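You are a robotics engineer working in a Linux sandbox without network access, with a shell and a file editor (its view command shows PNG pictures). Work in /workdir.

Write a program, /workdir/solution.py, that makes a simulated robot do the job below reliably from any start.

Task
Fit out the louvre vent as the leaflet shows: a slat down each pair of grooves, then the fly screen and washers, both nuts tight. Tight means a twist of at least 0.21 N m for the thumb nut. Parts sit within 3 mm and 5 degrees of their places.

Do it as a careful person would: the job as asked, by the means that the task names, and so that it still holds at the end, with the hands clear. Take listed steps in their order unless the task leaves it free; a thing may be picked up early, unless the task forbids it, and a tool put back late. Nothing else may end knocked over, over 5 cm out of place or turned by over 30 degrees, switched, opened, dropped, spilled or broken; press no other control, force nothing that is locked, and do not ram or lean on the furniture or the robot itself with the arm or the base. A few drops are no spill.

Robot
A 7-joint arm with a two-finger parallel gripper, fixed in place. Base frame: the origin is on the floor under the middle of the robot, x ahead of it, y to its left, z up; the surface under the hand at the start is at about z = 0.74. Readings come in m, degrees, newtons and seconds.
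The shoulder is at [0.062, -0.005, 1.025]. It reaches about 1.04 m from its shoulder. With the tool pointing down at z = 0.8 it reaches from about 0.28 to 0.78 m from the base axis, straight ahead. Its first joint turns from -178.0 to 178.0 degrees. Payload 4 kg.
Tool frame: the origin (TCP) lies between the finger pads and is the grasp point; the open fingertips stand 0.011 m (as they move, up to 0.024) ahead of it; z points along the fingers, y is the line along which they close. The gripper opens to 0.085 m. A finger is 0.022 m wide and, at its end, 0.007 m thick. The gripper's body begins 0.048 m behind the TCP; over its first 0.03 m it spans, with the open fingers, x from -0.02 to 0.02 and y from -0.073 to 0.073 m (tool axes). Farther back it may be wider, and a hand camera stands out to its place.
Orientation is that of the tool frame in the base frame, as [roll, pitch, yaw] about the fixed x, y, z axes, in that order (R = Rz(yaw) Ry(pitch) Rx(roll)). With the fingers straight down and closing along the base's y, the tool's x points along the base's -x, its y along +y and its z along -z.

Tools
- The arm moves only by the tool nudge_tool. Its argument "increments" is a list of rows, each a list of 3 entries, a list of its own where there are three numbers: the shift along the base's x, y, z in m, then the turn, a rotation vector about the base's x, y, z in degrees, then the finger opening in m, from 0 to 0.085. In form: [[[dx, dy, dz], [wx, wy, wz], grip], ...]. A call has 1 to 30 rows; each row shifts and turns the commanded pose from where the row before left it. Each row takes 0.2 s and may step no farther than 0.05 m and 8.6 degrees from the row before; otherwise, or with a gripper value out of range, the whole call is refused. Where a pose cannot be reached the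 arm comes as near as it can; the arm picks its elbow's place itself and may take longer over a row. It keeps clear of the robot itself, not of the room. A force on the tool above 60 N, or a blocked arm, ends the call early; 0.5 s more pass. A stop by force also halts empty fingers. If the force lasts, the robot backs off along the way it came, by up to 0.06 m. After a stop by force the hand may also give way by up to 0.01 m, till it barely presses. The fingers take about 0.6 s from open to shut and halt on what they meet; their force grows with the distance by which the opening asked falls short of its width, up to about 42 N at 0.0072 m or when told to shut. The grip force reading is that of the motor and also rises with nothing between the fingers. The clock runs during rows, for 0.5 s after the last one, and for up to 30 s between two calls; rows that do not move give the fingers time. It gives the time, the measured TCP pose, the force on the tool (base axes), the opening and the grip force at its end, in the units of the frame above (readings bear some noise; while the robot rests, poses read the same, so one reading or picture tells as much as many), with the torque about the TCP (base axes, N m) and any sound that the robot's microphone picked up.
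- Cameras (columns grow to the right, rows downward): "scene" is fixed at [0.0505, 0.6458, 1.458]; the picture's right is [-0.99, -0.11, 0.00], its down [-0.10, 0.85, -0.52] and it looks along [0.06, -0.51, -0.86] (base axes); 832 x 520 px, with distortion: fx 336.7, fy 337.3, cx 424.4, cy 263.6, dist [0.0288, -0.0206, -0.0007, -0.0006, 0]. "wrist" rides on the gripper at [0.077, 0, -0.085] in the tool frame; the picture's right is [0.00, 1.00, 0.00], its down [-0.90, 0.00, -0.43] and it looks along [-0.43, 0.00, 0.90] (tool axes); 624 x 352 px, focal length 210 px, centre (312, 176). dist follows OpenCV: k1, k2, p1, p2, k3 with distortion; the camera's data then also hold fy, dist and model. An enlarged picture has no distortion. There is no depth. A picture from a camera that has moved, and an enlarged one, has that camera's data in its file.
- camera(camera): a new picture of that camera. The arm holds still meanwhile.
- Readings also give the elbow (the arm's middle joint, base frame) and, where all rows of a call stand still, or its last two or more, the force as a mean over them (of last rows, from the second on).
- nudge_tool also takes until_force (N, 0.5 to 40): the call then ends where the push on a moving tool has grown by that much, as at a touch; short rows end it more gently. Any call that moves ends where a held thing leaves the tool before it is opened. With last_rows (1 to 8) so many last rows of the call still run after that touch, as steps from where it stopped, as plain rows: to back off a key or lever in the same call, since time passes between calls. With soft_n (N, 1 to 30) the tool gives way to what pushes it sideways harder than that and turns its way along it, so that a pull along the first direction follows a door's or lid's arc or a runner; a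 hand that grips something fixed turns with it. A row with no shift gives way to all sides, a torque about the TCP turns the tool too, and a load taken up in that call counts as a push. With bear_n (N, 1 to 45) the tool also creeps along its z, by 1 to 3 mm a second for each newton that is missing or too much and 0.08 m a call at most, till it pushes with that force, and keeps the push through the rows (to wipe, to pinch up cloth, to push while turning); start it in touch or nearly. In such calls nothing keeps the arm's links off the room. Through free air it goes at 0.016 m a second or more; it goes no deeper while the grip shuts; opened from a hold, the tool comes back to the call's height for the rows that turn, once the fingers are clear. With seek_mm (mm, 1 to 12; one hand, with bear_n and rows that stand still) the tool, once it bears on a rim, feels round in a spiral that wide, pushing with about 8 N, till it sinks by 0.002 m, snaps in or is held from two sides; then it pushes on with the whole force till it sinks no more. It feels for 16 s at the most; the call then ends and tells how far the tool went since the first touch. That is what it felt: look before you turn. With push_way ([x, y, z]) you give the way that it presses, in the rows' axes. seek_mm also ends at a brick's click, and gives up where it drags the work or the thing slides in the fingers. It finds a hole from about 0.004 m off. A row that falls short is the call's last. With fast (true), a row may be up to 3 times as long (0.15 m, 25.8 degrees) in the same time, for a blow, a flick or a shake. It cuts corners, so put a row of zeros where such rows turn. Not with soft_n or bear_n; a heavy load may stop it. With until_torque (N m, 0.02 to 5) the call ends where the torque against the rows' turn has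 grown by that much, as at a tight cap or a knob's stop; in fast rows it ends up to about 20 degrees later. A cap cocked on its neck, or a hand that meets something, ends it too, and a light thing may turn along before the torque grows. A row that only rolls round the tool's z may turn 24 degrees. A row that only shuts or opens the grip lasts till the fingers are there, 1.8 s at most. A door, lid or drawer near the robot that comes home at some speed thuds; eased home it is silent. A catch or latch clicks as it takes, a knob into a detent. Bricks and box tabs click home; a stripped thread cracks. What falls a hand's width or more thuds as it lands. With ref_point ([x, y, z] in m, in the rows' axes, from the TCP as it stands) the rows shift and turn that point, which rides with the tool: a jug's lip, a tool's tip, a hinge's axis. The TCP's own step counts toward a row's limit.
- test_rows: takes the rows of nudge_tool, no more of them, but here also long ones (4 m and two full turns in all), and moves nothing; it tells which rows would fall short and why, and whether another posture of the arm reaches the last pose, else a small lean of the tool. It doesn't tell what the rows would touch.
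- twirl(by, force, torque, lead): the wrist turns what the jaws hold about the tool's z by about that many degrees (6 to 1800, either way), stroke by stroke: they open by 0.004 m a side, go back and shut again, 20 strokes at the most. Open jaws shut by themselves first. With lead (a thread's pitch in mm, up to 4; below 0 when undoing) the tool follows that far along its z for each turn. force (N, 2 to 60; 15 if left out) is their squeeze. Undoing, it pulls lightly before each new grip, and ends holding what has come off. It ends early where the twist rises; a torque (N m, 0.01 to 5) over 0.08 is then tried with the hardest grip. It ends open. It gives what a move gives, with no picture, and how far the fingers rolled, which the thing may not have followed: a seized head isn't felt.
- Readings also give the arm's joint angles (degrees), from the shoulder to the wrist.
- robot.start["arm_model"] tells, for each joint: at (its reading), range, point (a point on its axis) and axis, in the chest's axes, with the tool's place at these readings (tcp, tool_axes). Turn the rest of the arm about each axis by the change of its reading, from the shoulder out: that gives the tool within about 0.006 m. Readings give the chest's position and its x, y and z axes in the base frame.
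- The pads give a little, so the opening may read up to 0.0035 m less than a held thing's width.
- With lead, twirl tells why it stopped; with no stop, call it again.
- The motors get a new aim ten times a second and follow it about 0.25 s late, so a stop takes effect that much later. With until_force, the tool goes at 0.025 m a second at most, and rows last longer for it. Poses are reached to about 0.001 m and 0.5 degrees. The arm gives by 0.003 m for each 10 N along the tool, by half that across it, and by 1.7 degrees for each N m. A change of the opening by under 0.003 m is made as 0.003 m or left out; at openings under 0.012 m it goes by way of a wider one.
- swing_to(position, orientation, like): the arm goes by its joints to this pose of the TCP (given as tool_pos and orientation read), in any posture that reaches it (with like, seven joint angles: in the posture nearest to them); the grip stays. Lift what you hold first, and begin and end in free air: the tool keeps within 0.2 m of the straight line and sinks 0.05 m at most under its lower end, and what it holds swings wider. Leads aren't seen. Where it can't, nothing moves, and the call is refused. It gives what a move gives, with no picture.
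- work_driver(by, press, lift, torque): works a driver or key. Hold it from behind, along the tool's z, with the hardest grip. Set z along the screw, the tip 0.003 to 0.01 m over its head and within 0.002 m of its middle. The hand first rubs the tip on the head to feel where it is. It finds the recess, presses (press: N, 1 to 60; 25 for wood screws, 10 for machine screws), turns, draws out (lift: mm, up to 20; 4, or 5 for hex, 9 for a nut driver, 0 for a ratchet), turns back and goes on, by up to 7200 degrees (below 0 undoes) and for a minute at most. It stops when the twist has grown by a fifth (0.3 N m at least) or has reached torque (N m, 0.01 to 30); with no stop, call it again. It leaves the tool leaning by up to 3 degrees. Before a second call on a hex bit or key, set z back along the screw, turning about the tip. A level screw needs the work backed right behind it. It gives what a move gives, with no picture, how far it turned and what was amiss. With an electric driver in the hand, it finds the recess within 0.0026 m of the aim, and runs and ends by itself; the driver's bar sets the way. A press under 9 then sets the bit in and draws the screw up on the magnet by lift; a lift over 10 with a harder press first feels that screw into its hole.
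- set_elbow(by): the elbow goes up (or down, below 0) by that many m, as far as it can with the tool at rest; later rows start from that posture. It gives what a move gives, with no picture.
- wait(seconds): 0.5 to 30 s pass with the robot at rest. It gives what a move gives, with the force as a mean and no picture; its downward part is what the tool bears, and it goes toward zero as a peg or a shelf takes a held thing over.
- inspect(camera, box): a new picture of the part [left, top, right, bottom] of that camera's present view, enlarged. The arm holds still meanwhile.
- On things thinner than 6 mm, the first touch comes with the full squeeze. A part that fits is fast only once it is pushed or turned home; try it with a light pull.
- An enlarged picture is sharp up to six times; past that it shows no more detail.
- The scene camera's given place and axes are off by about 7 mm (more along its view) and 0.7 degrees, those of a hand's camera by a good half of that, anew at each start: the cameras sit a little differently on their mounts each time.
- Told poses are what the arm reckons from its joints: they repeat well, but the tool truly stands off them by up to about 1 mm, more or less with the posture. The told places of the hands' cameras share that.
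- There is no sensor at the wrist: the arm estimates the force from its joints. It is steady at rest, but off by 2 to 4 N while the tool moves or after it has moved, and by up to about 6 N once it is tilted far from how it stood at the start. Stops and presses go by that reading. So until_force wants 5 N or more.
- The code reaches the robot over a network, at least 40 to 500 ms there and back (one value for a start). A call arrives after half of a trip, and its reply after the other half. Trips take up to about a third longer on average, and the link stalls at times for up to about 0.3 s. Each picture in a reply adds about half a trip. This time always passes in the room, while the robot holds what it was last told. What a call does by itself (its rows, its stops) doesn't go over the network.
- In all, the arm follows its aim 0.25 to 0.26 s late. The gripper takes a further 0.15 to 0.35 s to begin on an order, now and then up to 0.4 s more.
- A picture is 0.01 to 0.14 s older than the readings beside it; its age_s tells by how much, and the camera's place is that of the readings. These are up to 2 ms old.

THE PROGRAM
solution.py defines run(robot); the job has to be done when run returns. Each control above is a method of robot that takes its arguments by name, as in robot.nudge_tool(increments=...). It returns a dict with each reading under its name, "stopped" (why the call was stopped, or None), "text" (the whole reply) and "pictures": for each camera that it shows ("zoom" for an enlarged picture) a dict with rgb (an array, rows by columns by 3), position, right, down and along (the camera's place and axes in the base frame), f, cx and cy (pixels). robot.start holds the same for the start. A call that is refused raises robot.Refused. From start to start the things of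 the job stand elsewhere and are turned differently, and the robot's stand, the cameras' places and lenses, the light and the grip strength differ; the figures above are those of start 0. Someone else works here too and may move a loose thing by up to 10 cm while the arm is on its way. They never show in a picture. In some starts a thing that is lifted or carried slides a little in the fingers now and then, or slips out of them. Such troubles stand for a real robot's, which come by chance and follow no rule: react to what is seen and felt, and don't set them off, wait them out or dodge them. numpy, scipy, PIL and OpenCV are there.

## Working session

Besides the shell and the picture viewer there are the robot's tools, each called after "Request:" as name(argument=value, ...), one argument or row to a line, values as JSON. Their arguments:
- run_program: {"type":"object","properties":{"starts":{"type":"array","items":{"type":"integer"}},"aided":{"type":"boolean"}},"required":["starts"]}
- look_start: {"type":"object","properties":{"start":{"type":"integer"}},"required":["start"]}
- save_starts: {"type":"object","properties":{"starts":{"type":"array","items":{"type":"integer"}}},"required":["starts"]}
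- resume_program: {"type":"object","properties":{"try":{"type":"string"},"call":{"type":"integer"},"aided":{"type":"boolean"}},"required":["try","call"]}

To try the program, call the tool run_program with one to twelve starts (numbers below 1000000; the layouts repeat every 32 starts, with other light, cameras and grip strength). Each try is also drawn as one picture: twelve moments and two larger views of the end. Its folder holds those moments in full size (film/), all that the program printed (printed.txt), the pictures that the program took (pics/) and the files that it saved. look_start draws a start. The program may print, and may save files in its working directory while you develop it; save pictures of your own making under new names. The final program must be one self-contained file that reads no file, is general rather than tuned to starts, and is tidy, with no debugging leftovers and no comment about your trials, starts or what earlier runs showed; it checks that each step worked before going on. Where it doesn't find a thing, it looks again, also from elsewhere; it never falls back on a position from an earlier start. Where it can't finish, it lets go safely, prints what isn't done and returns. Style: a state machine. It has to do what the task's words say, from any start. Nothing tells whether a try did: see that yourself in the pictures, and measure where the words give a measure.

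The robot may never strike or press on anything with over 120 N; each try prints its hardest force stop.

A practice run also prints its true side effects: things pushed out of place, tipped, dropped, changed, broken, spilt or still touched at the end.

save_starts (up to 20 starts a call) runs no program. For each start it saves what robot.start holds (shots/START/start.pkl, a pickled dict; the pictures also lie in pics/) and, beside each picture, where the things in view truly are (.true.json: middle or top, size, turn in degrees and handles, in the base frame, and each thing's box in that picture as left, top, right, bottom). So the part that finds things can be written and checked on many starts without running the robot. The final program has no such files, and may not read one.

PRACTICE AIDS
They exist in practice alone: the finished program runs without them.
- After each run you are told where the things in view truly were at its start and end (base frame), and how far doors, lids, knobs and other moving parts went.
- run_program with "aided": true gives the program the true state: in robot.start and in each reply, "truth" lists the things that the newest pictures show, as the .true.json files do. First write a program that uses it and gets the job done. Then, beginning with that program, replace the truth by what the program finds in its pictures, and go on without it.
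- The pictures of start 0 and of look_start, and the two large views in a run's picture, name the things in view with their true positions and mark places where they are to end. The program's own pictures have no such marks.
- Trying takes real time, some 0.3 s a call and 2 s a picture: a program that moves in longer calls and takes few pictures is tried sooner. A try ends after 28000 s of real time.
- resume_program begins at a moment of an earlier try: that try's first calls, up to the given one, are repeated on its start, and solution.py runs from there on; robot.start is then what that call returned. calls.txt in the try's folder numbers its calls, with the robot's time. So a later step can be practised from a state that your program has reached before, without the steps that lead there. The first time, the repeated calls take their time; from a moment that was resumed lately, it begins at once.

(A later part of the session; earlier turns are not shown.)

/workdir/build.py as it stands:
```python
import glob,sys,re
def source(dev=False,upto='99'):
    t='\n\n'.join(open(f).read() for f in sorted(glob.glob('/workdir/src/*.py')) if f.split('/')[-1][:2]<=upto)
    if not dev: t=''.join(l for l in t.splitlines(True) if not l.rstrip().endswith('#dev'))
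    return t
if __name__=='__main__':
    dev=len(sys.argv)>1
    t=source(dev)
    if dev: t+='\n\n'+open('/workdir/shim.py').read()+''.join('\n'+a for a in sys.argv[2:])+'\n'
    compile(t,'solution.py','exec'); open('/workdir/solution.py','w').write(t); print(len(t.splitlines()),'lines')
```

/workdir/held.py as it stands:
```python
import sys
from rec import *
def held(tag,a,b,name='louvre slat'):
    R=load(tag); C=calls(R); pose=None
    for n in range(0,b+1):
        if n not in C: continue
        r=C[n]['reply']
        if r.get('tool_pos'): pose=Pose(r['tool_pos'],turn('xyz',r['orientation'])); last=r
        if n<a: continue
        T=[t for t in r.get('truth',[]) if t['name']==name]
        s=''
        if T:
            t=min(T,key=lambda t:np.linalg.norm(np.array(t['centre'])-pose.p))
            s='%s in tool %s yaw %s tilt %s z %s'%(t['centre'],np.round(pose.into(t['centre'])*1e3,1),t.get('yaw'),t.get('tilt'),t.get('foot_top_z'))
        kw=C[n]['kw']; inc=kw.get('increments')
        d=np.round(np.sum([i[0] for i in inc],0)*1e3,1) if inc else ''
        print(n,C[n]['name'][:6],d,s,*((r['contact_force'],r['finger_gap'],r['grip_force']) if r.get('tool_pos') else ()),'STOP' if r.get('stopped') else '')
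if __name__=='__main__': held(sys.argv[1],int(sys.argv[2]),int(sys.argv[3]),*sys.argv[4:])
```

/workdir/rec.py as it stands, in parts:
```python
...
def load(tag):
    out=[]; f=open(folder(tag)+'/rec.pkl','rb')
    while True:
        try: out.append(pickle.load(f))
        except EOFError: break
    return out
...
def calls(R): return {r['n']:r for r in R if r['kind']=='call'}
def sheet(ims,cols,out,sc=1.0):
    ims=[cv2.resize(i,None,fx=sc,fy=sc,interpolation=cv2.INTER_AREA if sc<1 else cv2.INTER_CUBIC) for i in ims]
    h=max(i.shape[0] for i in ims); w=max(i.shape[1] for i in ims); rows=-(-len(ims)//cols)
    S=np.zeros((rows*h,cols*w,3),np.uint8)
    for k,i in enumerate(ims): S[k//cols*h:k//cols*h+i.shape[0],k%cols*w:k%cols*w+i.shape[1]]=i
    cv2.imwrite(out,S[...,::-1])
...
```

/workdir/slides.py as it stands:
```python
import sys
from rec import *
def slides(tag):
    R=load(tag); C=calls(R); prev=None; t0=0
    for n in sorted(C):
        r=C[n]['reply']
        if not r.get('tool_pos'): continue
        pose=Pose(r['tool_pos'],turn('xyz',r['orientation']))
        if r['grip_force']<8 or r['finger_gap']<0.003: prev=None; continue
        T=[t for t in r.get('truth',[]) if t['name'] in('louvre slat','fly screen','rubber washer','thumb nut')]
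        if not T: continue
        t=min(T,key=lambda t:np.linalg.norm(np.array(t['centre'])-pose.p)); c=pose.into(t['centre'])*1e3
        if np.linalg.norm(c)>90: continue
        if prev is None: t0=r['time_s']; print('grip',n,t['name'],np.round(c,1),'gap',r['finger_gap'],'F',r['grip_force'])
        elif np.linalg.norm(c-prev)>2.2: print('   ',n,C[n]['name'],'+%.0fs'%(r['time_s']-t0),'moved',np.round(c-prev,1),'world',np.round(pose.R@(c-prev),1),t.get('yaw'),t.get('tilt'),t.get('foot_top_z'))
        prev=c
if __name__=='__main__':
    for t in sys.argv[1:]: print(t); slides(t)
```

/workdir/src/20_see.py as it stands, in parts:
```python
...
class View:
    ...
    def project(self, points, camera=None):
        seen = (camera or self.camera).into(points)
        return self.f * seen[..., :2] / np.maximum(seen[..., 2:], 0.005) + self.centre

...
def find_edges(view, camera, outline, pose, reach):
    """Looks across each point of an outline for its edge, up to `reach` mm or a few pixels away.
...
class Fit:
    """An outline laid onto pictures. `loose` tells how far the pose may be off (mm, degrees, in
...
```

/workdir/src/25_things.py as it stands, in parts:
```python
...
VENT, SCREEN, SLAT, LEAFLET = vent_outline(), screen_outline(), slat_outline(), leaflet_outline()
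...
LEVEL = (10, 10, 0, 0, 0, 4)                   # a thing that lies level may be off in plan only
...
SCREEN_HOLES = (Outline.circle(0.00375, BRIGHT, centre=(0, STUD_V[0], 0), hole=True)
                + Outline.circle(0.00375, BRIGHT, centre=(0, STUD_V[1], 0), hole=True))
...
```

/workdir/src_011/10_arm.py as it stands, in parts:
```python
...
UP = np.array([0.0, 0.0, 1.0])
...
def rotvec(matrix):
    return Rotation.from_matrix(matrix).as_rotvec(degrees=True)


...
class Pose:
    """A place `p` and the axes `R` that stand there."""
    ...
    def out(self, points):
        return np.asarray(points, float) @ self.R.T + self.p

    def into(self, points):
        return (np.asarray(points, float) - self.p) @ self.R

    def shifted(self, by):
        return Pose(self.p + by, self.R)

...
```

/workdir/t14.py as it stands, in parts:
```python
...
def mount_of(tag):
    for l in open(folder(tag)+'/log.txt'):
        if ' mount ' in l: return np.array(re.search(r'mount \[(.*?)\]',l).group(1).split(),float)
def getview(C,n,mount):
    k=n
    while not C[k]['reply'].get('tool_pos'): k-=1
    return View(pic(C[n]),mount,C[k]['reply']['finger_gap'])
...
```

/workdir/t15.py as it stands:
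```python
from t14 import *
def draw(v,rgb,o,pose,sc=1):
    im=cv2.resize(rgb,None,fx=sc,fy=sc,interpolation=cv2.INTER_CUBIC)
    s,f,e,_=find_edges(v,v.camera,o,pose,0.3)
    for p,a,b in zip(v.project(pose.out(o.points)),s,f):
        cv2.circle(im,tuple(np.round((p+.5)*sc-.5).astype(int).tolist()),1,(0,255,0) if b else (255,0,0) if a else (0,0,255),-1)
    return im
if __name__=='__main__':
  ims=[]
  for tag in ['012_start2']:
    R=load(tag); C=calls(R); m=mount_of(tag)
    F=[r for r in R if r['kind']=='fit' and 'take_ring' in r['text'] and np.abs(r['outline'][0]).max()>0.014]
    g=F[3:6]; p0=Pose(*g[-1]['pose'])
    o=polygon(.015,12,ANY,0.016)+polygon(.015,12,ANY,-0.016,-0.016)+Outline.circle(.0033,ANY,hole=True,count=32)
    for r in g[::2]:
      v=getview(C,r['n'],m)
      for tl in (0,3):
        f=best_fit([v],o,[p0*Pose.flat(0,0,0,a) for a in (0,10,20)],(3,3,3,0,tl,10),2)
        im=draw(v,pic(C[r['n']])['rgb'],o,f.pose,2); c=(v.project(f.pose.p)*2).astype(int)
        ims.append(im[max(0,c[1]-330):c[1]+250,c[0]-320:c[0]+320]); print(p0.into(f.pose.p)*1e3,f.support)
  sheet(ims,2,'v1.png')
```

```bash
cd /workdir && python held.py 013_start5 36 66; python held.py 013_start5 196 212
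```

```text
36 inspec  [0.477, 0.438, 0.775] in tool [-13.3   0.   35. ] yaw -96.0 tilt 0 z [0.748, 0.802] 
37 nudge_ [0. 0. 0.] [0.477, 0.438, 0.775] in tool [-13.2   0.7  34.9] yaw -96.0 tilt 1 z [0.748, 0.802] [-0.1, 0.0, 2.7] 0.0059 41.4 
38 wait  [0.477, 0.438, 0.775] in tool [-13.2   0.5  34.9] yaw -96.0 tilt 0 z [0.748, 0.802] [0.0, 0.0, 2.7] 0.0059 40.4 
39 inspec  [0.477, 0.438, 0.775] in tool [-13.2   0.5  34.9] yaw -96.0 tilt 0 z [0.748, 0.802] 
40 nudge_ [-0.1  0.  80. ] [0.476, 0.438, 0.855] in tool [-13.3  -0.5  34.8] yaw -96.0 tilt 0 z [0.828, 0.882] [-0.2, 1.3, 0.6] 0.0059 40.9 
41 swing_  [0.417, 0.318, 0.923] in tool [-14.2  -0.4  37.6] yaw -43.0 tilt 10 z [0.894, 0.951] [0.2, 0.0, 0.5] 0.0059 41.3 
42 swing_  [0.414, 0.165, 0.928] in tool [-14.9   0.1  38.1] yaw 68.0 tilt 31 z [0.902, 0.954] [1.9, -0.9, 0.1] 0.0059 40.5 
43 swing_  [0.428, 0.149, 0.859] in tool [-15.    0.4  38. ] yaw 90.0 tilt 35 z [0.834, 0.885] [1.9, -0.8, -0.5] 0.0059 40.8 
44 camera  [0.428, 0.149, 0.859] in tool [-15.    0.4  38. ] yaw 90.0 tilt 35 z [0.834, 0.884] 
45 inspec  [0.428, 0.149, 0.859] in tool [-15.    0.4  38. ] yaw 90.0 tilt 35 z [0.834, 0.884] 
46 swing_  [0.41, 0.13, 0.889] in tool [-14.3  -0.4  38.1] yaw -1.0 tilt 26 z [0.862, 0.916] [-0.6, -0.1, 0.8] 0.0059 41.4 
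47 swing_  [0.401, 0.151, 0.887] in tool [-14.6   0.4  41. ] yaw -100.0 tilt 17 z [0.857, 0.917] [1.2, 0.1, 0.9] 0.0059 41.3 
48 swing_  [0.412, 0.157, 0.888] in tool [-14.9  -0.2  41.1] yaw -160.0 tilt 11 z [0.858, 0.919] [0.8, 1.1, -0.7] 0.0059 40.9 
49 swing_  [0.415, 0.156, 0.889] in tool [-15.2  -0.2  40.4] yaw -180.0 tilt 9 z [0.859, 0.919] [1.6, -0.2, -0.7] 0.0059 40.8 
50 swing_  [0.418, 0.154, 0.889] in tool [-14.4   0.1  40.8] yaw 161.0 tilt 7 z [0.859, 0.92] [1.8, 0.9, -0.4] 0.0059 41.0 
51 swing_  [0.419, 0.15, 0.891] in tool [-15.3  -0.2  41.2] yaw 101.0 tilt 2 z [0.861, 0.921] [1.1, -0.8, 0.0] 0.0059 40.9 
52 swing_  [0.419, 0.15, 0.861] in tool [-15.2   0.2  41.3] yaw 90.0 tilt 2 z [0.831, 0.891] [2.2, -0.2, 0.5] 0.0059 40.7 
53 camera  [0.419, 0.15, 0.862] in tool [-14.8   0.2  40.4] yaw 90.0 tilt 2 z [0.832, 0.892] 
54 nudge_ [ -1.5   0.5 -30.3] [0.417, 0.15, 0.831] in tool [-14.9  -0.3  40.6] yaw 90.0 tilt 2 z [0.801, 0.861] [1.1, 0.9, 1.1] 0.0059 40.8 
55 nudge_ [  0.5   0.2 -14.5] [0.418, 0.151, 0.822] in tool [-15.    0.3  40.3] yaw 90.0 tilt 0 z [0.795, 0.849] [-0.4, -1.1, 11.4] 0.0059 40.8 
56 nudge_ [0. 0. 0.] [0.418, 0.151, 0.822] in tool [-14.9   0.2  40.4] yaw 90.0 tilt 0 z [0.795, 0.849] [1.0, -0.2, 1.9] 0.0129 0.1 
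57 nudge_ [-0.8 -0.5 -5.4] [0.418, 0.151, 0.822] in tool [-13.2  -1.1  30.3] yaw 90.0 tilt 0 z [0.795, 0.849] [0.6, 0.6, 0.3] 0.0129 0.0 
58 nudge_ [0.2 0.4 2.8] [0.418, 0.151, 0.822] in tool [-13.6  -1.6  33.1] yaw 90.0 tilt 0 z [0.795, 0.849] [0.0, 0.2, 1.1] 0.0129 0.0 
59 nudge_ [0.5 0.2 1.1] [0.418, 0.151, 0.822] in tool [-13.4  -0.8  34.4] yaw 90.0 tilt 0 z [0.795, 0.849] [0.4, 0.1, 0.9] 0.0129 0.1 
60 nudge_ [-0.  -0.2  0.5] [0.418, 0.151, 0.822] in tool [-13.4  -0.8  34.4] yaw 90.0 tilt 0 z [0.795, 0.849] [0.5, -0.7, 1.1] 0.0129 0.1 
61 nudge_ [-0.  -0.2  0.5] [0.418, 0.151, 0.822] in tool [-13.4  -0.7  35.1] yaw 90.0 tilt 0 z [0.795, 0.849] [2.3, -1.1, 2.4] 0.0129 0.0 
62 nudge_ [0. 0. 0.] [0.418, 0.151, 0.822] in tool [-13.5  -0.6  35. ] yaw 90.0 tilt 0 z [0.795, 0.849] [1.4, -0.8, 1.0] 0.0059 41.1 
63 wait  [0.418, 0.151, 0.822] in tool [-13.5  -0.7  35. ] yaw 90.0 tilt 0 z [0.795, 0.849] [1.3, -1.7, 2.2] 0.0059 40.6 
64 inspec  [0.417, 0.151, 0.822] in tool [-13.5   0.3  35. ] yaw 90.0 tilt 0 z [0.795, 0.849] 
65 nudge_ [ 0.  0. 40.] [0.417, 0.151, 0.863] in tool [-13.5   0.3  34.9] yaw 90.0 tilt 0 z [0.836, 0.89] [0.7, 0.6, -0.8] 0.0059 40.6 
66 swing_  [0.418, 0.152, 0.892] in tool [-13.3  -0.2  35.1] yaw 141.0 tilt 5 z [0.864, 0.919] [0.7, 0.7, -0.1] 0.0059 41.0 
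196 swing_  [0.418, 0.151, 0.863] in tool [-15.6   0.6  38.5] yaw 90.0 tilt 2 z [0.831, 0.894] [0.5, 0.3, -0.2] 0.0059 40.8 
197 camera  [0.418, 0.151, 0.862] in tool [-16.    0.6  39.4] yaw 90.0 tilt 2 z [0.831, 0.894] 
198 nudge_ [ -0.5   0.5 -29.7] [0.417, 0.151, 0.832] in tool [-15.7   0.4  39.4] yaw 90.0 tilt 2 z [0.801, 0.864] [0.9, -0.2, -0.1] 0.0059 40.5 
199 nudge_ [ -0.5   0.5 -14.7] [0.418, 0.153, 0.822] in tool [-16.   -0.2  38.4] yaw 90.0 tilt 0 z [0.795, 0.849] [0.8, -1.2, 7.5] 0.0059 40.5 
200 nudge_ [0. 0. 0.] [0.418, 0.153, 0.822] in tool [-16.1  -0.2  38.4] yaw 90.0 tilt 0 z [0.795, 0.849] [0.5, -0.2, 3.3] 0.0129 0.1 
201 nudge_ [-0.5 -0.5 -3.9] [0.418, 0.153, 0.822] in tool [-15.4  -1.8  31.3] yaw 90.0 tilt 0 z [0.795, 0.849] [0.5, 0.5, 2.2] 0.0129 0.1 
202 nudge_ [0.5 0.2 1.8] [0.418, 0.153, 0.822] in tool [-14.9  -0.4  33.2] yaw 90.0 tilt 0 z [0.795, 0.849] [0.5, -0.4, 2.7] 0.0129 0.0 
203 nudge_ [-0.3 -0.2  0.8] [0.418, 0.153, 0.822] in tool [-15.6  -1.4  34.2] yaw 90.0 tilt 0 z [0.795, 0.849] [0.5, 1.2, 2.7] 0.0129 0.1 
204 nudge_ [ 0.3 -0.1  0.1] [0.418, 0.153, 0.822] in tool [-15.5  -1.2  33.8] yaw 90.0 tilt 0 z [0.795, 0.849] [-0.1, 0.1, 2.8] 0.0129 0.1 
205 nudge_ [ 0.2 -0.1  0.3] [0.418, 0.153, 0.822] in tool [-15.7   0.1  34.5] yaw 90.0 tilt 0 z [0.795, 0.849] [1.0, 0.1, 1.3] 0.0129 0.1 
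206 nudge_ [-0.5  0.1 -0.1] [0.418, 0.153, 0.822] in tool [-15.2  -1.2  34.7] yaw 90.0 tilt 0 z [0.795, 0.849] [1.1, 0.2, 0.4] 0.0129 0.1 
207 nudge_ [ 0.3 -0.2 -0.1] [0.418, 0.153, 0.822] in tool [-15.3  -1.1  34.7] yaw 90.0 tilt 0 z [0.795, 0.849] [1.2, 0.0, 0.3] 0.0129 0.0 
208 nudge_ [0. 0. 0.] [0.417, 0.153, 0.822] in tool [-15.5  -0.1  34.6] yaw 90.0 tilt 1 z [0.795, 0.849] [0.2, -1.0, 2.1] 0.0059 41.0 
209 wait  [0.417, 0.153, 0.822] in tool [-15.5  -0.1  34.6] yaw 90.0 tilt 1 z [0.795, 0.849] [0.3, -1.0, 2.0] 0.0059 40.6 
210 inspec  [0.417, 0.153, 0.822] in tool [-15.5  -0.1  34.6] yaw 90.0 tilt 1 z [0.795, 0.849] 
211 nudge_ [ 0.  0. 40.] [0.311, 0.148, 0.665] in tool [-79.4 106.  221.3] yaw 100.0 tilt 28 z [0.595, 0.736] [1.1, -0.1, 0.0] 0.0 33.9 STOP
212 nudge_ [ 0.  0. 30.] [0.431, 0.443, 0.775] in tool [-328.6  -13.8   43.9] yaw -96.0 tilt 0 z [0.748, 0.802] [0.7, -0.3, 1.1] 0.0 33.1 
```

```bash
cd /workdir && python held.py 013_start8 84 108; python held.py 013_start8 218 226;  python held.py 013_start12 197 205; python slides.py 013_start5 013_start8 013_start12 013_start4 013_start6
```

```text
84 camera  [0.399, 0.508, 0.775] in tool [-13.3   0.3  35.1] yaw -69.0 tilt 0 z [0.748, 0.802] 
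85 inspec  [0.399, 0.508, 0.775] in tool [-13.3   0.3  35.1] yaw -69.0 tilt 0 z [0.748, 0.802] 
86 nudge_ [0. 0. 0.] [0.4, 0.508, 0.775] in tool [-13.8   1.3  35. ] yaw -69.0 tilt 0 z [0.748, 0.802] [0.9, -0.3, -1.0] 0.0059 33.3 
87 wait  [0.4, 0.508, 0.775] in tool [-13.7   1.3  35. ] yaw -69.0 tilt 0 z [0.748, 0.802] [0.9, -0.5, -0.9] 0.0059 33.9 
88 inspec  [0.4, 0.508, 0.775] in tool [-13.7   1.3  35. ] yaw -69.0 tilt 0 z [0.748, 0.802] 
89 nudge_ [-0.1 -0.  80. ] [0.399, 0.508, 0.855] in tool [-13.4   0.1  34.9] yaw -69.0 tilt 0 z [0.828, 0.882] [0.2, -1.8, -2.2] 0.0059 33.7 
90 swing_  [0.336, 0.328, 0.921] in tool [-15.4  -0.3  41.2] yaw -5.0 tilt 14 z [0.893, 0.95] [-0.7, 0.8, -1.2] 0.0059 33.8 
91 swing_  [0.356, 0.204, 0.928] in tool [-14.6  -0.   41.5] yaw 84.0 tilt 34 z [0.902, 0.954] [-0.9, 2.4, -0.4] 0.0059 34.3 
92 swing_  [0.36, 0.2, 0.858] in tool [-14.6   0.   41.3] yaw 89.0 tilt 35 z [0.833, 0.884] [-1.4, 3.3, -0.1] 0.0059 33.5 
93 camera  [0.36, 0.2, 0.858] in tool [-14.6   0.   41.3] yaw 89.0 tilt 35 z [0.833, 0.884] 
94 inspec  [0.36, 0.2, 0.858] in tool [-14.6   0.   41.3] yaw 89.0 tilt 35 z [0.833, 0.884] 
95 swing_  [0.349, 0.203, 0.888] in tool [-15.   -0.1  40.5] yaw -21.0 tilt 24 z [0.86, 0.915] [1.2, -0.6, -0.6] 0.0059 34.0 
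96 swing_  [0.346, 0.23, 0.888] in tool [-14.2   0.9  41.2] yaw -121.0 tilt 14 z [0.859, 0.918] [0.0, -0.2, -1.2] 0.0059 34.6 
97 swing_  [0.346, 0.23, 0.888] in tool [-14.2   0.9  41.5] yaw -140.0 tilt 13 z [0.859, 0.918] [2.2, -0.4, -0.6] 0.0059 33.9 
98 swing_  [0.346, 0.228, 0.889] in tool [-14.3   0.8  41.2] yaw -160.0 tilt 11 z [0.859, 0.919] [0.2, 0.5, -2.3] 0.0059 33.7 
99 swing_  [0.343, 0.225, 0.89] in tool [-14.4   0.1  40.6] yaw 180.0 tilt 9 z [0.86, 0.919] [-0.2, 0.0, -1.1] 0.0059 33.9 
100 swing_  [0.335, 0.214, 0.89] in tool [-14.3   0.1  40.9] yaw 140.0 tilt 5 z [0.86, 0.919] [-0.4, 0.6, -0.3] 0.0059 33.6 
101 swing_  [0.317, 0.201, 0.861] in tool [-14.4  -0.5  41.4] yaw 90.0 tilt 1 z [0.831, 0.891] [-1.0, 1.7, 1.2] 0.0059 33.5 
102 camera  [0.317, 0.201, 0.861] in tool [-14.4  -0.5  41.4] yaw 90.0 tilt 1 z [0.832, 0.891] 
103 nudge_ [ -0.2  -1.2 -29.9] [0.316, 0.2, 0.831] in tool [-15.2  -0.3  41.1] yaw 90.0 tilt 2 z [0.802, 0.861] [-1.2, 1.3, 0.3] 0.0059 33.7 
104 nudge_ [  0.4   0.5 -15. ] [0.317, 0.201, 0.822] in tool [-15.4  -0.7  40.5] yaw 90.0 tilt 0 z [0.795, 0.849] [-3.2, -1.3, 12.1] 0.0059 33.6 
105 nudge_ [0. 0. 0.] [0.316, 0.2, 0.822] in tool [-14.8   0.2  40.8] yaw 90.0 tilt 0 z [0.795, 0.849] [-1.8, 0.5, 0.0] 0.0128 0.0 
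106 nudge_ [ 0.1  0.4 -5.6] [0.316, 0.2, 0.822] in tool [-10.6   0.3  30.6] yaw 90.0 tilt 0 z [0.795, 0.849] [-1.5, 0.9, 1.6] 0.0128 0.1 
107 nudge_ [ 0.  0. 30.] [0.316, 0.2, 0.822] in tool [-21.1   0.8  59.2] yaw 90.0 tilt 0 z [0.795, 0.849] [-0.7, 2.4, 1.2] 0.0128 0.0 
108 nudge_ [ 0.   0.  15.5] [0.316, 0.2, 0.822] in tool [-26.7   0.5  73.7] yaw 90.0 tilt 0 z [0.795, 0.849] [-0.5, 2.8, 0.2] 0.0128 0.0 
218 nudge_ [  0.3   0.3 -29.9] [0.485, 0.541, 0.775] in tool [-13.4  -0.2  34.9] yaw -69.0 tilt 0 z [0.748, 0.802] [0.3, -0.8, 0.2] 0.022 0.0 
219 camera  [0.485, 0.541, 0.775] in tool [-13.4  -0.2  34.9] yaw -69.0 tilt 0 z [0.748, 0.802] 
220 inspec  [0.485, 0.541, 0.775] in tool [-13.4  -0.2  34.9] yaw -69.0 tilt 0 z [0.748, 0.802] 
221 nudge_ [0. 0. 0.] [0.486, 0.541, 0.775] in tool [-13.7   0.6  35. ] yaw -69.0 tilt 1 z [0.748, 0.802] [0.3, -2.1, -0.3] 0.0059 34.1 
222 wait  [0.486, 0.541, 0.775] in tool [-13.7   0.8  35. ] yaw -69.0 tilt 1 z [0.748, 0.802] [0.2, -1.8, -0.1] 0.0059 33.7 
223 inspec  [0.486, 0.541, 0.775] in tool [-13.7   0.8  35. ] yaw -69.0 tilt 1 z [0.748, 0.802] 
224 nudge_ [-0.4 -0.1 80. ] [0.485, 0.541, 0.786] in tool [-22.4  -0.   61. ] yaw -70.0 tilt 7 z [0.746, 0.825] [1.1, 0.3, -0.7] 0.0 28.4 STOP
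225 nudge_ [ 0.  0. 30.] [0.485, 0.541, 0.786] in tool [-32.2  -0.5  89.7] yaw -70.0 tilt 7 z [0.746, 0.825] [-1.0, -0.3, -0.5] 0.0 28.4 
226 nudge_ [ 0.  0. 19.] [0.485, 0.541, 0.786] in tool [-38.2   0.3 107.4] yaw -70.0 tilt 7 z [0.746, 0.825] [0.0, -0.4, -1.7] 0.0 28.2 
197 nudge_ [0.5 0.1 0.1] [0.429, 0.473, 0.775] in tool [-12.5  -0.2  34.9] yaw -87.0 tilt 0 z [0.748, 0.802] [-0.5, 1.8, 1.0] 0.022 0.1 
198 camera  [0.429, 0.473, 0.775] in tool [-12.5  -0.2  34.9] yaw -87.0 tilt 0 z [0.748, 0.802] 
199 inspec  [0.429, 0.473, 0.775] in tool [-12.5  -0.2  34.9] yaw -87.0 tilt 0 z [0.748, 0.802] 
200 nudge_ [0. 0. 0.] [0.429, 0.473, 0.775] in tool [-12.3  -0.   34.8] yaw -87.0 tilt 0 z [0.748, 0.802] [-0.6, 1.7, 1.0] 0.0061 23.4 
201 wait  [0.429, 0.473, 0.775] in tool [-12.3  -0.   34.8] yaw -87.0 tilt 0 z [0.748, 0.802] [-0.6, 1.7, 1.1] 0.0061 22.5 
202 inspec  [0.429, 0.473, 0.775] in tool [-12.3  -0.   34.8] yaw -87.0 tilt 0 z [0.748, 0.802] 
203 nudge_ [-0. -0. 80.] [0.43, 0.474, 0.775] in tool [-22.5   0.4  64.4] yaw -87.0 tilt 0 z [0.748, 0.802] [0.2, 0.9, -0.7] 0.0 20.3 STOP
204 nudge_ [ 0.  0. 30.] [0.43, 0.474, 0.775] in tool [-32.8   0.7  92.7] yaw -87.0 tilt 0 z [0.748, 0.802] [-0.1, 1.1, -0.4] 0.0 19.5 
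205 nudge_ [ 0.   0.  26.4] [0.43, 0.474, 0.775] in tool [-41.6   0.9 117.2] yaw -87.0 tilt 0 z [0.748, 0.802] [0.6, 1.3, 0.2] 0.0 19.4 
013_start5
grip 37 louvre slat [-13.2   0.7  34.9] gap 0.0059 F 41.4
    41 swing_to +11s moved [-1.   0.1  2.9] world [-0.3 -0.2 -3. ] -43.0 10 [0.894, 0.951]
    47 swing_to +27s moved [-0.2  0.8  2.9] world [ 0.2  0.7 -2.9] -100.0 17 [0.857, 0.917]
grip 62 louvre slat [-13.5  -0.6  35. ] gap 0.0059 F 41.1
grip 104 louvre slat [-13.5  -0.5  35.4] gap 0.0059 F 40.8
    111 swing_to +18s moved [-0.9 -0.4  6.2] world [ 0.6  1.9 -6. ] -160.0 11 [0.855, 0.914]
    117 swing_to +36s moved [-0.9  0.   2.4] world [-0.  -1.1 -2.3] -1.0 26 [0.855, 0.913]
grip 132 louvre slat [-14.2   0.3  34.9] gap 0.0059 F 40.7
    140 swing_to +22s moved [-1.3 -0.   3.8] world [-1.2  0.3 -3.8] -101.0 17 [0.857, 0.915]
grip 163 louvre slat [-15.2  -0.1  34.2] gap 0.0059 F 40.9
    184 swing_to +56s moved [-0.2  0.6  5.6] world [ 0.9  0.6 -5.6] -141.0 7 [0.957, 1.028]
grip 208 louvre slat [-15.5  -0.1  34.6] gap 0.0059 F 41.0
013_start8
grip 39 louvre slat [-13.    0.7  35.6] gap 0.0059 F 33.6
grip 86 louvre slat [-13.8   1.3  35. ] gap 0.0059 F 33.3
    90 swing_to +10s moved [-2.  -0.4  6.3] world [-0.4 -2.  -6.3] -5.0 14 [0.893, 0.95]
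grip 132 louvre slat [-13.6   1.2  35.1] gap 0.0059 F 33.9
    152 nudge_tool +28s moved [-0.3  0.5  3.3] world [ 1.4 -0.8 -2.9] 89.0 35 [0.835, 0.885]
grip 171 louvre slat [-13.3  -0.8  35. ] gap 0.0059 F 33.9
grip 221 louvre slat [-13.7   0.6  35. ] gap 0.0059 F 34.1
013_start12
grip 44 louvre slat [-12.9  -0.1  34.5] gap 0.0061 F 23.0
grip 75 louvre slat [-13.7  -0.6  34. ] gap 0.0061 F 23.1
    82 swing_to +15s moved [-1.4 -0.1  7.3] world [-0.1  2.1 -7.1] -141.0 12 [0.892, 0.955]
    89 swing_to +33s moved [-1.2  0.7  6. ] world [-0.2  1.2 -6. ] -121.0 13 [0.888, 0.952]
grip 103 louvre slat [-13.5  -0.1  33.6] gap 0.0061 F 23.2
grip 153 louvre slat [-12.6   0.6  34.6] gap 0.0061 F 23.3
grip 200 louvre slat [-12.3  -0.   34.8] gap 0.0061 F 23.4
013_start4
grip 50 louvre slat [-23.5   0.3  28.6] gap 0.006 F 38.7
grip 98 louvre slat [-21.4  -0.3  30.6] gap 0.006 F 38.4
013_start6
grip 51 louvre slat [-1.7 -0.3 51.8] gap 0.0059 F 20.2
grip 84 louvre slat [-1.1 -0.5 52.4] gap 0.0059 F 19.9
grip 131 louvre slat [ 2.6 -0.4 53.6] gap 0.0059 F 20.3
grip 179 louvre slat [ 2.8 -0.6 52.9] gap 0.0059 F 19.9
    225 nudge_tool +83s moved [ 1.9 -1.2 -0. ] world [ 0.2 -1.3  1.8] 88.0 36 [0.783, 0.842]
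```

```bash
cd /workdir && python rec.py 013_start8 229 232 233 120 -raw; grep -n 'screen' runs/013_start7/log.txt | cut -c1-220 | head -14
```

```text
292:318 518s STATE find_screen
294:322 527s fit [-1.72 -1.93 0.00 0.00 0.00 -0.73] sup 0.95 337 doubt [0.22 0.17 0.00 0.00 0.00 0.11] views (322) find_screen
296:322 527s STATE take_screen
298:325 537s fit [1.11 -0.15 0.00 0.00 0.00 0.13] sup 0.82 298 doubt [0.21 0.09 0.00 0.00 0.00 0.07] views (325) take_screen
299:329 541s fit [-2.16 0.57 0.00 0.00 0.00 -0.94] sup 0.17 51 doubt [0.19 0.16 0.00 0.00 0.00 0.09] views (329) take_screen
300:329 541s SETBACK the screen is not where it was
319:338 556s STATE find_screen
321:341 563s fit [1.19 -0.06 0.00 0.00 0.00 0.69] sup 0.90 318 doubt [0.24 0.18 0.00 0.00 0.00 0.12] views (341) find_screen
323:341 563s STATE take_screen
325:344 574s fit [0.81 -0.18 0.00 0.00 0.00 -0.01] sup 0.78 283 doubt [0.21 0.09 0.00 0.00 0.00 0.07] views (344) take_screen
326:350 579s fit [-0.14 0.26 0.00 0.00 0.00 -0.10] sup 0.34 100 doubt [0.16 0.10 0.00 0.00 0.00 0.07] views (350) take_screen
327:350 579s SETBACK the screen is not where it was
346:359 594s STATE find_screen
348:362 601s fit [0.90 -0.16 0.00 0.00 0.00 0.60] sup 0.91 322 doubt [0.25 0.18 0.00 0.00 0.00 0.12] views (362) find_screen
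```

View /workdir/v1.png

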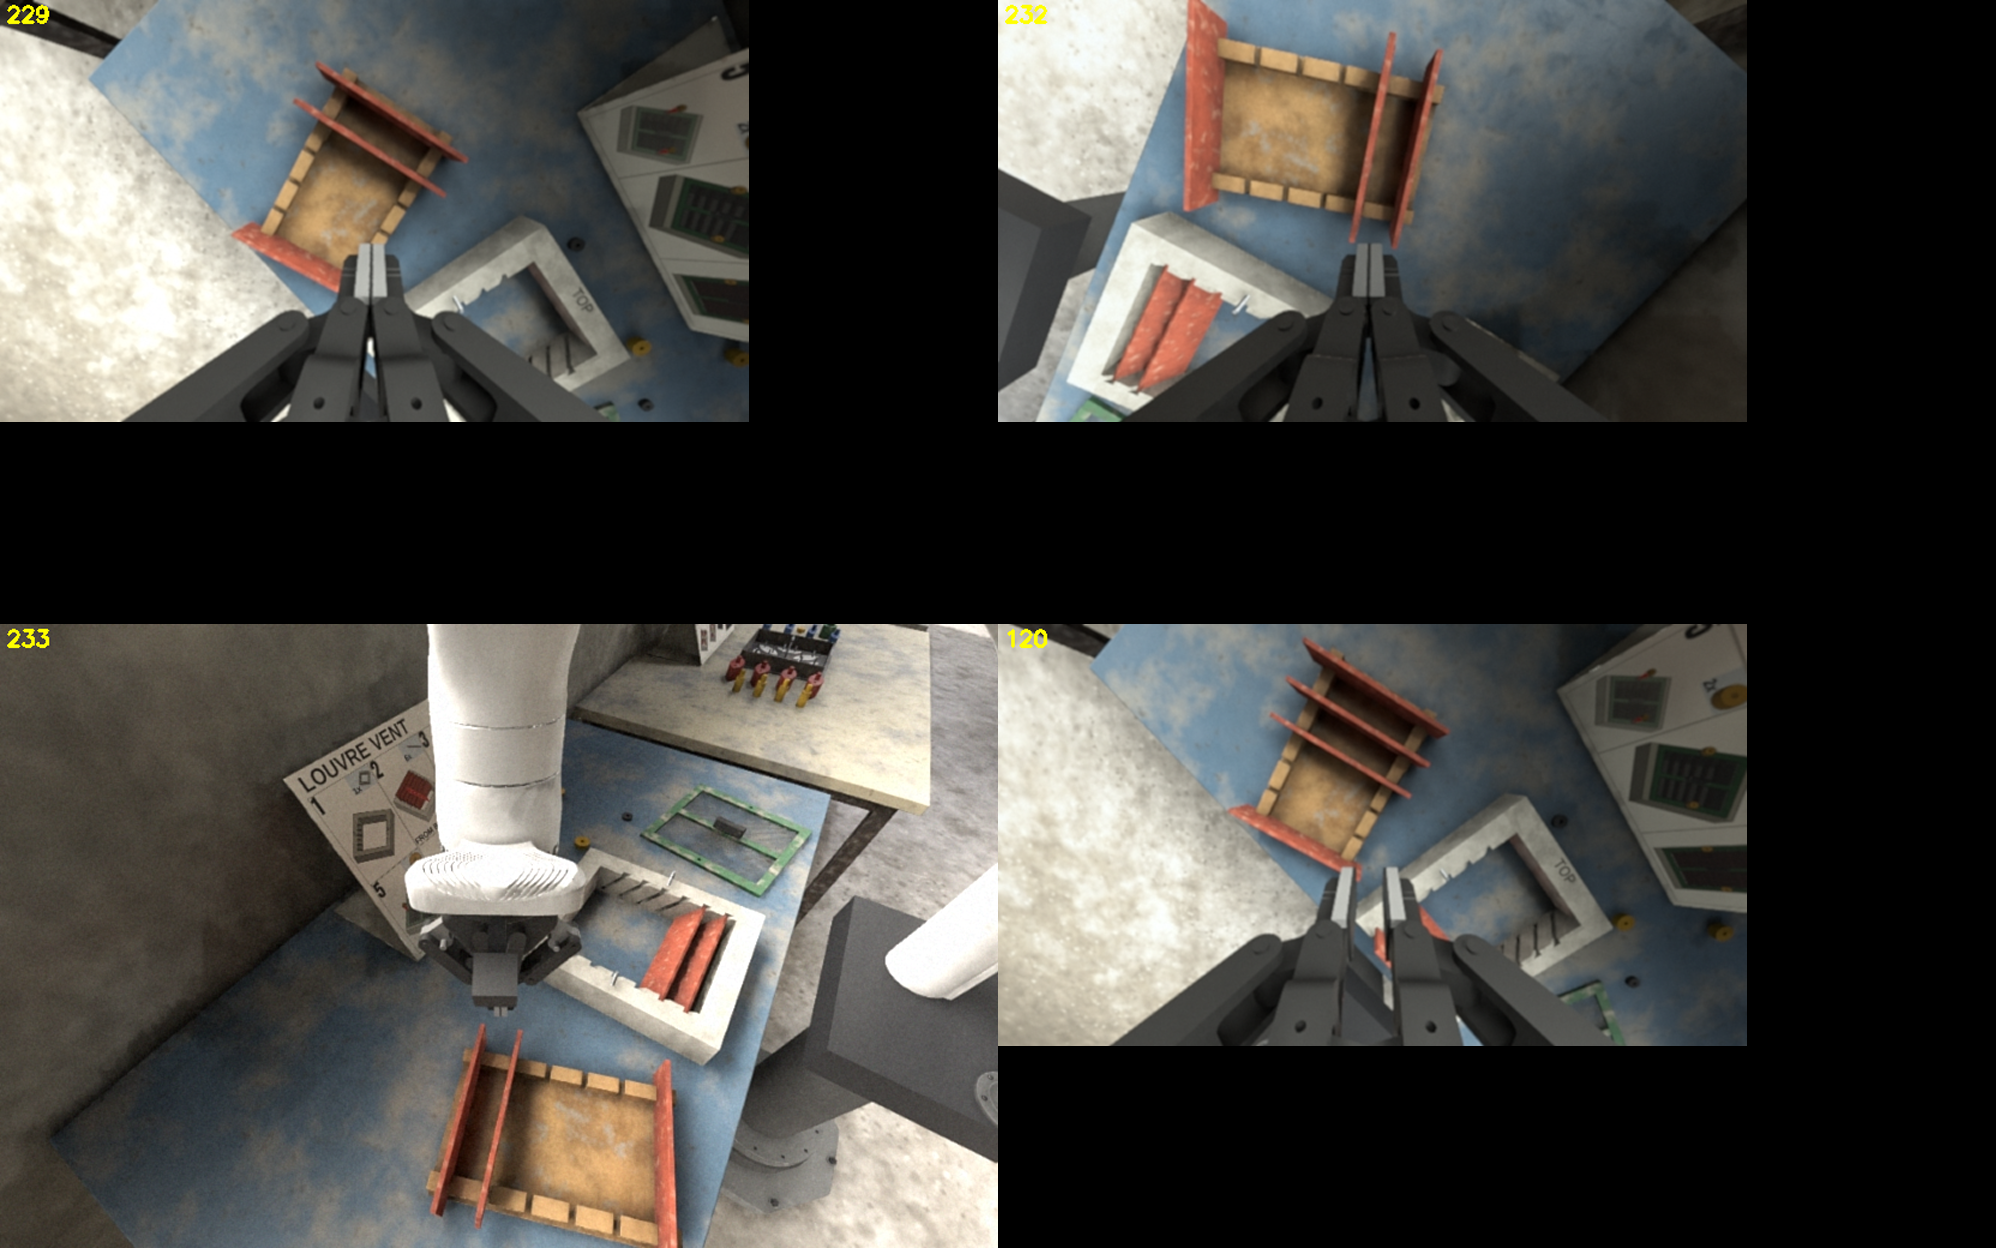

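```bash
cd /workdir && python rec.py 013_start7 325 329 344 350; python held.py 013_start7 322 331 'fly screen'; python held.py 013_start7 344 351 'fly screen'; grep -n 'screen' runs/013_start13/log.txt | cut -c1-220 | head -12
```

```text
322 camera  [0.432, -0.326, 0.755] in tool [ 20.4 120.4 404.7] yaw -107.0 tilt 0 z [0.74, 0.77] 
323 swing_  [0.432, -0.326, 0.755] in tool [  1.1   1.  109. ] yaw -107.0 tilt 0 z [0.74, 0.77] [1.0, -1.3, 0.1] 0.0127 0.0 
324 nudge_ [0. 0. 0.] [0.432, -0.326, 0.755] in tool [  1.    1.1 109.3] yaw -107.0 tilt 0 z [0.74, 0.77] [0.9, -1.0, -0.1] 0.0401 0.1 
325 camera  [0.432, -0.326, 0.755] in tool [  1.    1.1 109.3] yaw -107.0 tilt 0 z [0.74, 0.77] 
326 nudge_ [  1.6  -1.2 -59.9] [0.387, -0.296, 0.755] in tool [-52.1 -14.6  49.2] yaw -105.0 tilt 0 z [0.74, 0.77] [0.3, -0.7, 0.4] 0.0401 0.0 
327 nudge_ [  0.4  -0.8 -30. ] [0.387, -0.296, 0.755] in tool [-52.8 -16.   19.5] yaw -105.0 tilt 0 z [0.74, 0.77] [0.6, -0.2, 1.2] 0.0401 0.0 
328 nudge_ [ 0.1  0.5 -0.2] [0.387, -0.296, 0.755] in tool [-52.8 -14.9  19.2] yaw -105.0 tilt 0 z [0.74, 0.77] [0.2, -0.4, 0.9] 0.0401 0.0 
329 camera  [0.387, -0.296, 0.755] in tool [-52.8 -14.9  19.2] yaw -105.0 tilt 0 z [0.74, 0.77] 
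330 nudge_ [ 0.  0. 30.] [0.387, -0.296, 0.755] in tool [-52.9 -14.9  49.6] yaw -105.0 tilt 0 z [0.74, 0.77] [1.4, -0.2, -0.6] 0.0401 0.1 
331 nudge_ [ 0.   0.  95.8] [0.387, -0.296, 0.755] in tool [-53.8 -15.  145.1] yaw -105.0 tilt 0 z [0.74, 0.77] [0.5, -1.9, -0.1] 0.0401 0.0 
344 camera  [0.387, -0.296, 0.755] in tool [ -0.3   0.8 109.5] yaw -105.0 tilt 0 z [0.74, 0.77] 
345 nudge_ [  1.1  -0.9 -60. ] [0.387, -0.296, 0.755] in tool [-0.5  0.1 49.2] yaw -105.0 tilt 0 z [0.74, 0.77] [-0.1, -0.9, 0.7] 0.0401 0.2 
346 nudge_ [  0.2  -0.5 -29.6] [0.387, -0.296, 0.755] in tool [-0.7  0.1 20.1] yaw -105.0 tilt 0 z [0.74, 0.77] [1.2, -1.2, 0.3] 0.0401 0.1 
347 nudge_ [ 0.2 -0.1 -0.3] [0.387, -0.296, 0.755] in tool [-0.9 -0.1 20.4] yaw -105.0 tilt 0 z [0.74, 0.77] [1.1, -1.2, 0.5] 0.0401 0.0 
348 nudge_ [ 0.1 -0.  -0.5] [0.387, -0.296, 0.755] in tool [-2.1 -0.4 19. ] yaw -105.0 tilt 0 z [0.74, 0.77] [0.7, -1.3, 0.5] 0.0401 0.0 
349 nudge_ [-0.4  0.3  0.3] [0.387, -0.296, 0.755] in tool [-0.8 -0.1 19.3] yaw -105.0 tilt 0 z [0.74, 0.77] [0.1, -1.0, 0.6] 0.0401 0.0 
350 camera  [0.387, -0.296, 0.755] in tool [-0.8 -0.1 19.3] yaw -105.0 tilt 0 z [0.74, 0.77] 
351 nudge_ [ 0.  0. 30.] [0.387, -0.296, 0.755] in tool [-0.7 -0.  49.9] yaw -105.0 tilt 0 z [0.74, 0.77] [1.6, -1.4, -0.3] 0.0401 0.1 
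301:335 527s STATE find_screen
303:339 537s fit [0.15 -0.85 0.00 0.00 0.00 -0.74] sup 0.95 383 doubt [0.20 0.17 0.00 0.00 0.00 0.11] views (339) find_screen
305:339 537s STATE take_screen
307:342 548s fit [-0.15 -0.07 0.00 0.00 0.00 0.00] sup 0.88 389 doubt [0.08 0.08 0.00 0.00 0.00 0.05] views (342) take_screen
308:347 554s fit [0.65 0.52 0.00 0.00 0.00 -0.16] sup 0.52 162 doubt [0.15 0.08 0.00 0.00 0.00 0.06] views (347) take_screen
309:347 554s SETBACK the screen is not where it was
328:357 571s STATE find_screen
330:361 580s fit [0.17 -0.85 0.00 0.00 0.00 -0.71] sup 0.95 383 doubt [0.20 0.17 0.00 0.00 0.00 0.11] views (361) find_screen
332:361 580s STATE take_screen
334:364 592s fit [-0.10 0.00 0.00 0.00 0.00 -0.03] sup 0.92 410 doubt [0.08 0.08 0.00 0.00 0.00 0.04] views (364) take_screen
335:373 600s fit [0.61 -0.04 0.00 0.00 0.00 -0.09] sup 0.65 203 doubt [0.13 0.07 0.00 0.00 0.00 0.05] views (373) take_screen
336:376 608s STATE fit_screen
```

View /workdir/v1.png

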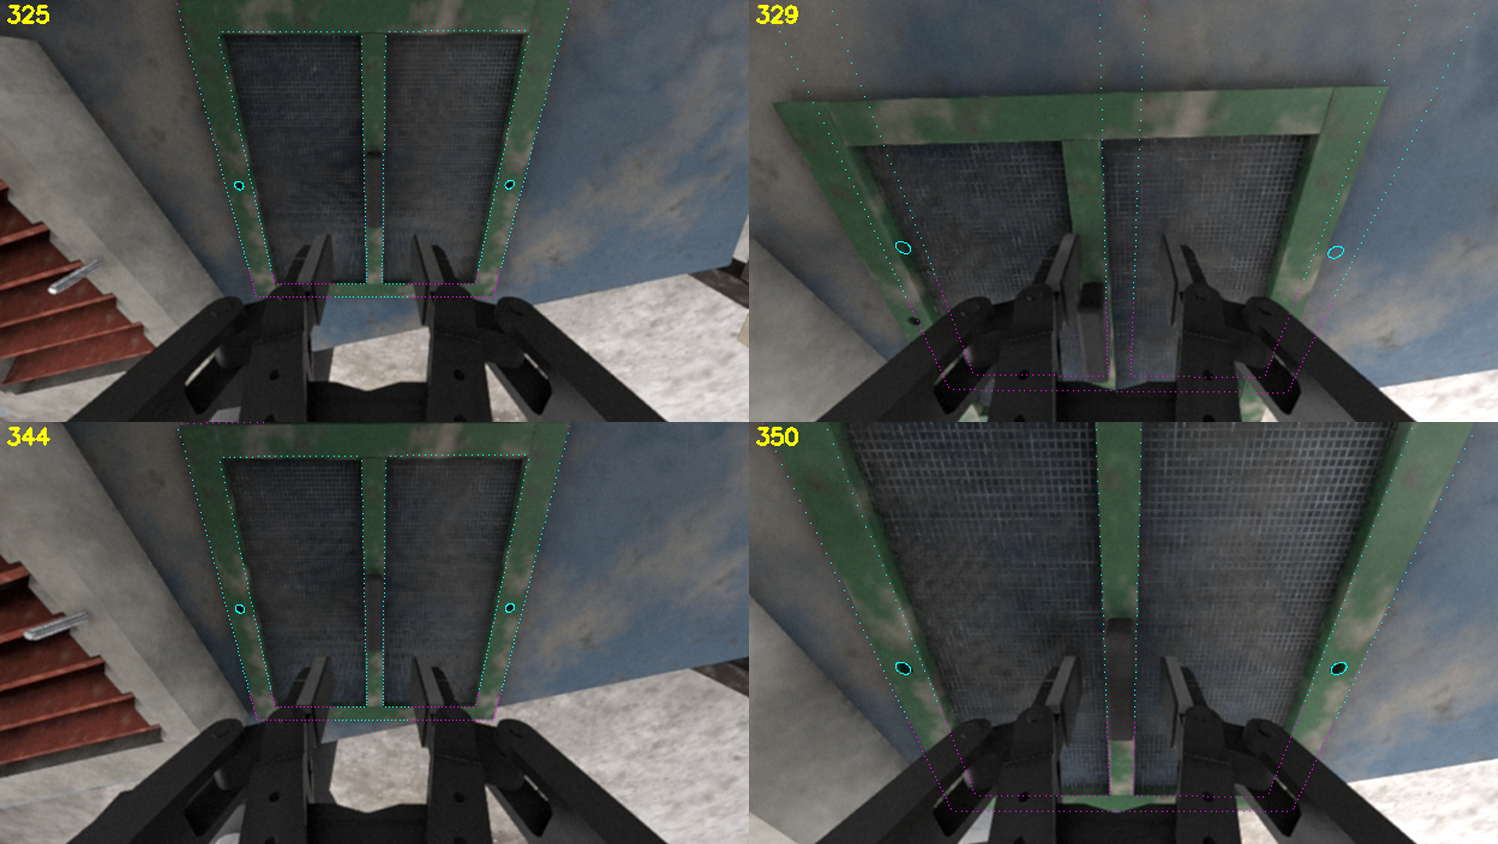

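```bash
cd /workdir && cat > t19.py <<'E'
from t15 import *
ims=[]
for tag,n in [('013_start7',350),('013_start13',347)]:
    R=load(tag); C=calls(R); m=mount_of(tag)
    r=[r for r in R if r['kind']=='fit' and r['n']==n][-1]; pose=Pose(*r['pose'])
    v=getview(C,n,m); o=SCREEN+SCREEN_HOLES
    ims.append(draw(v,pic(C[n])['rgb'],o,pose,1.5))
    s,f,e,inw=find_edges(v,v.camera,o,pose,0.3); d=np.sum((v.project(pose.out(o.points))-e)*inw,1)
    print(tag,s.sum(),f.sum(),(abs(d[f])<1).sum(),v.level, np.percentile(abs(d[f]),[25,50,75,90]))
    for dz in (-0.002,-0.001,0,0.001,0.002):
        F=Fit([v],o,pose.shifted(dz*UP),LEVEL,3); print(dz,F.support,F.count)
    F=Fit([v],o,pose,(3,3,2,1,1,2),3); print(pose.into(F.pose.p)*1e3,rotvec(pose.R.T@F.pose.R),F.support)
sheet(ims,2,'v1.png')
E
python t19.py
```

```text
013_start7 296 267 102 89.8160400390625 [0.57440997 1.24197513 1.82119969 2.33011804]
-0.002 0.4228187919463087 126
-0.001 0.8918918918918919 264
0 0.33783783783783783 100
0.001 0.21694915254237288 64
0.002 0.2328767123287671 68
[-0.72410027 -0.19009213 -0.98739676] [0.00653729 0.10971699 0.01013415] 0.8986486486486487
013_start13 309 277 162 123.57600402832031 [0.31903578 0.77569286 1.43565647 1.79391204]
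-0.002 0.33126934984520123 107
-0.001 0.8964401294498382 277
0 0.5275080906148867 163
0.001 0.22402597402597402 69
0.002 0.20915032679738563 64
[-0.57986999 -0.28850596 -0.72160185] [-0.04419541  0.00560483  0.16329459] 0.896774193548387
```

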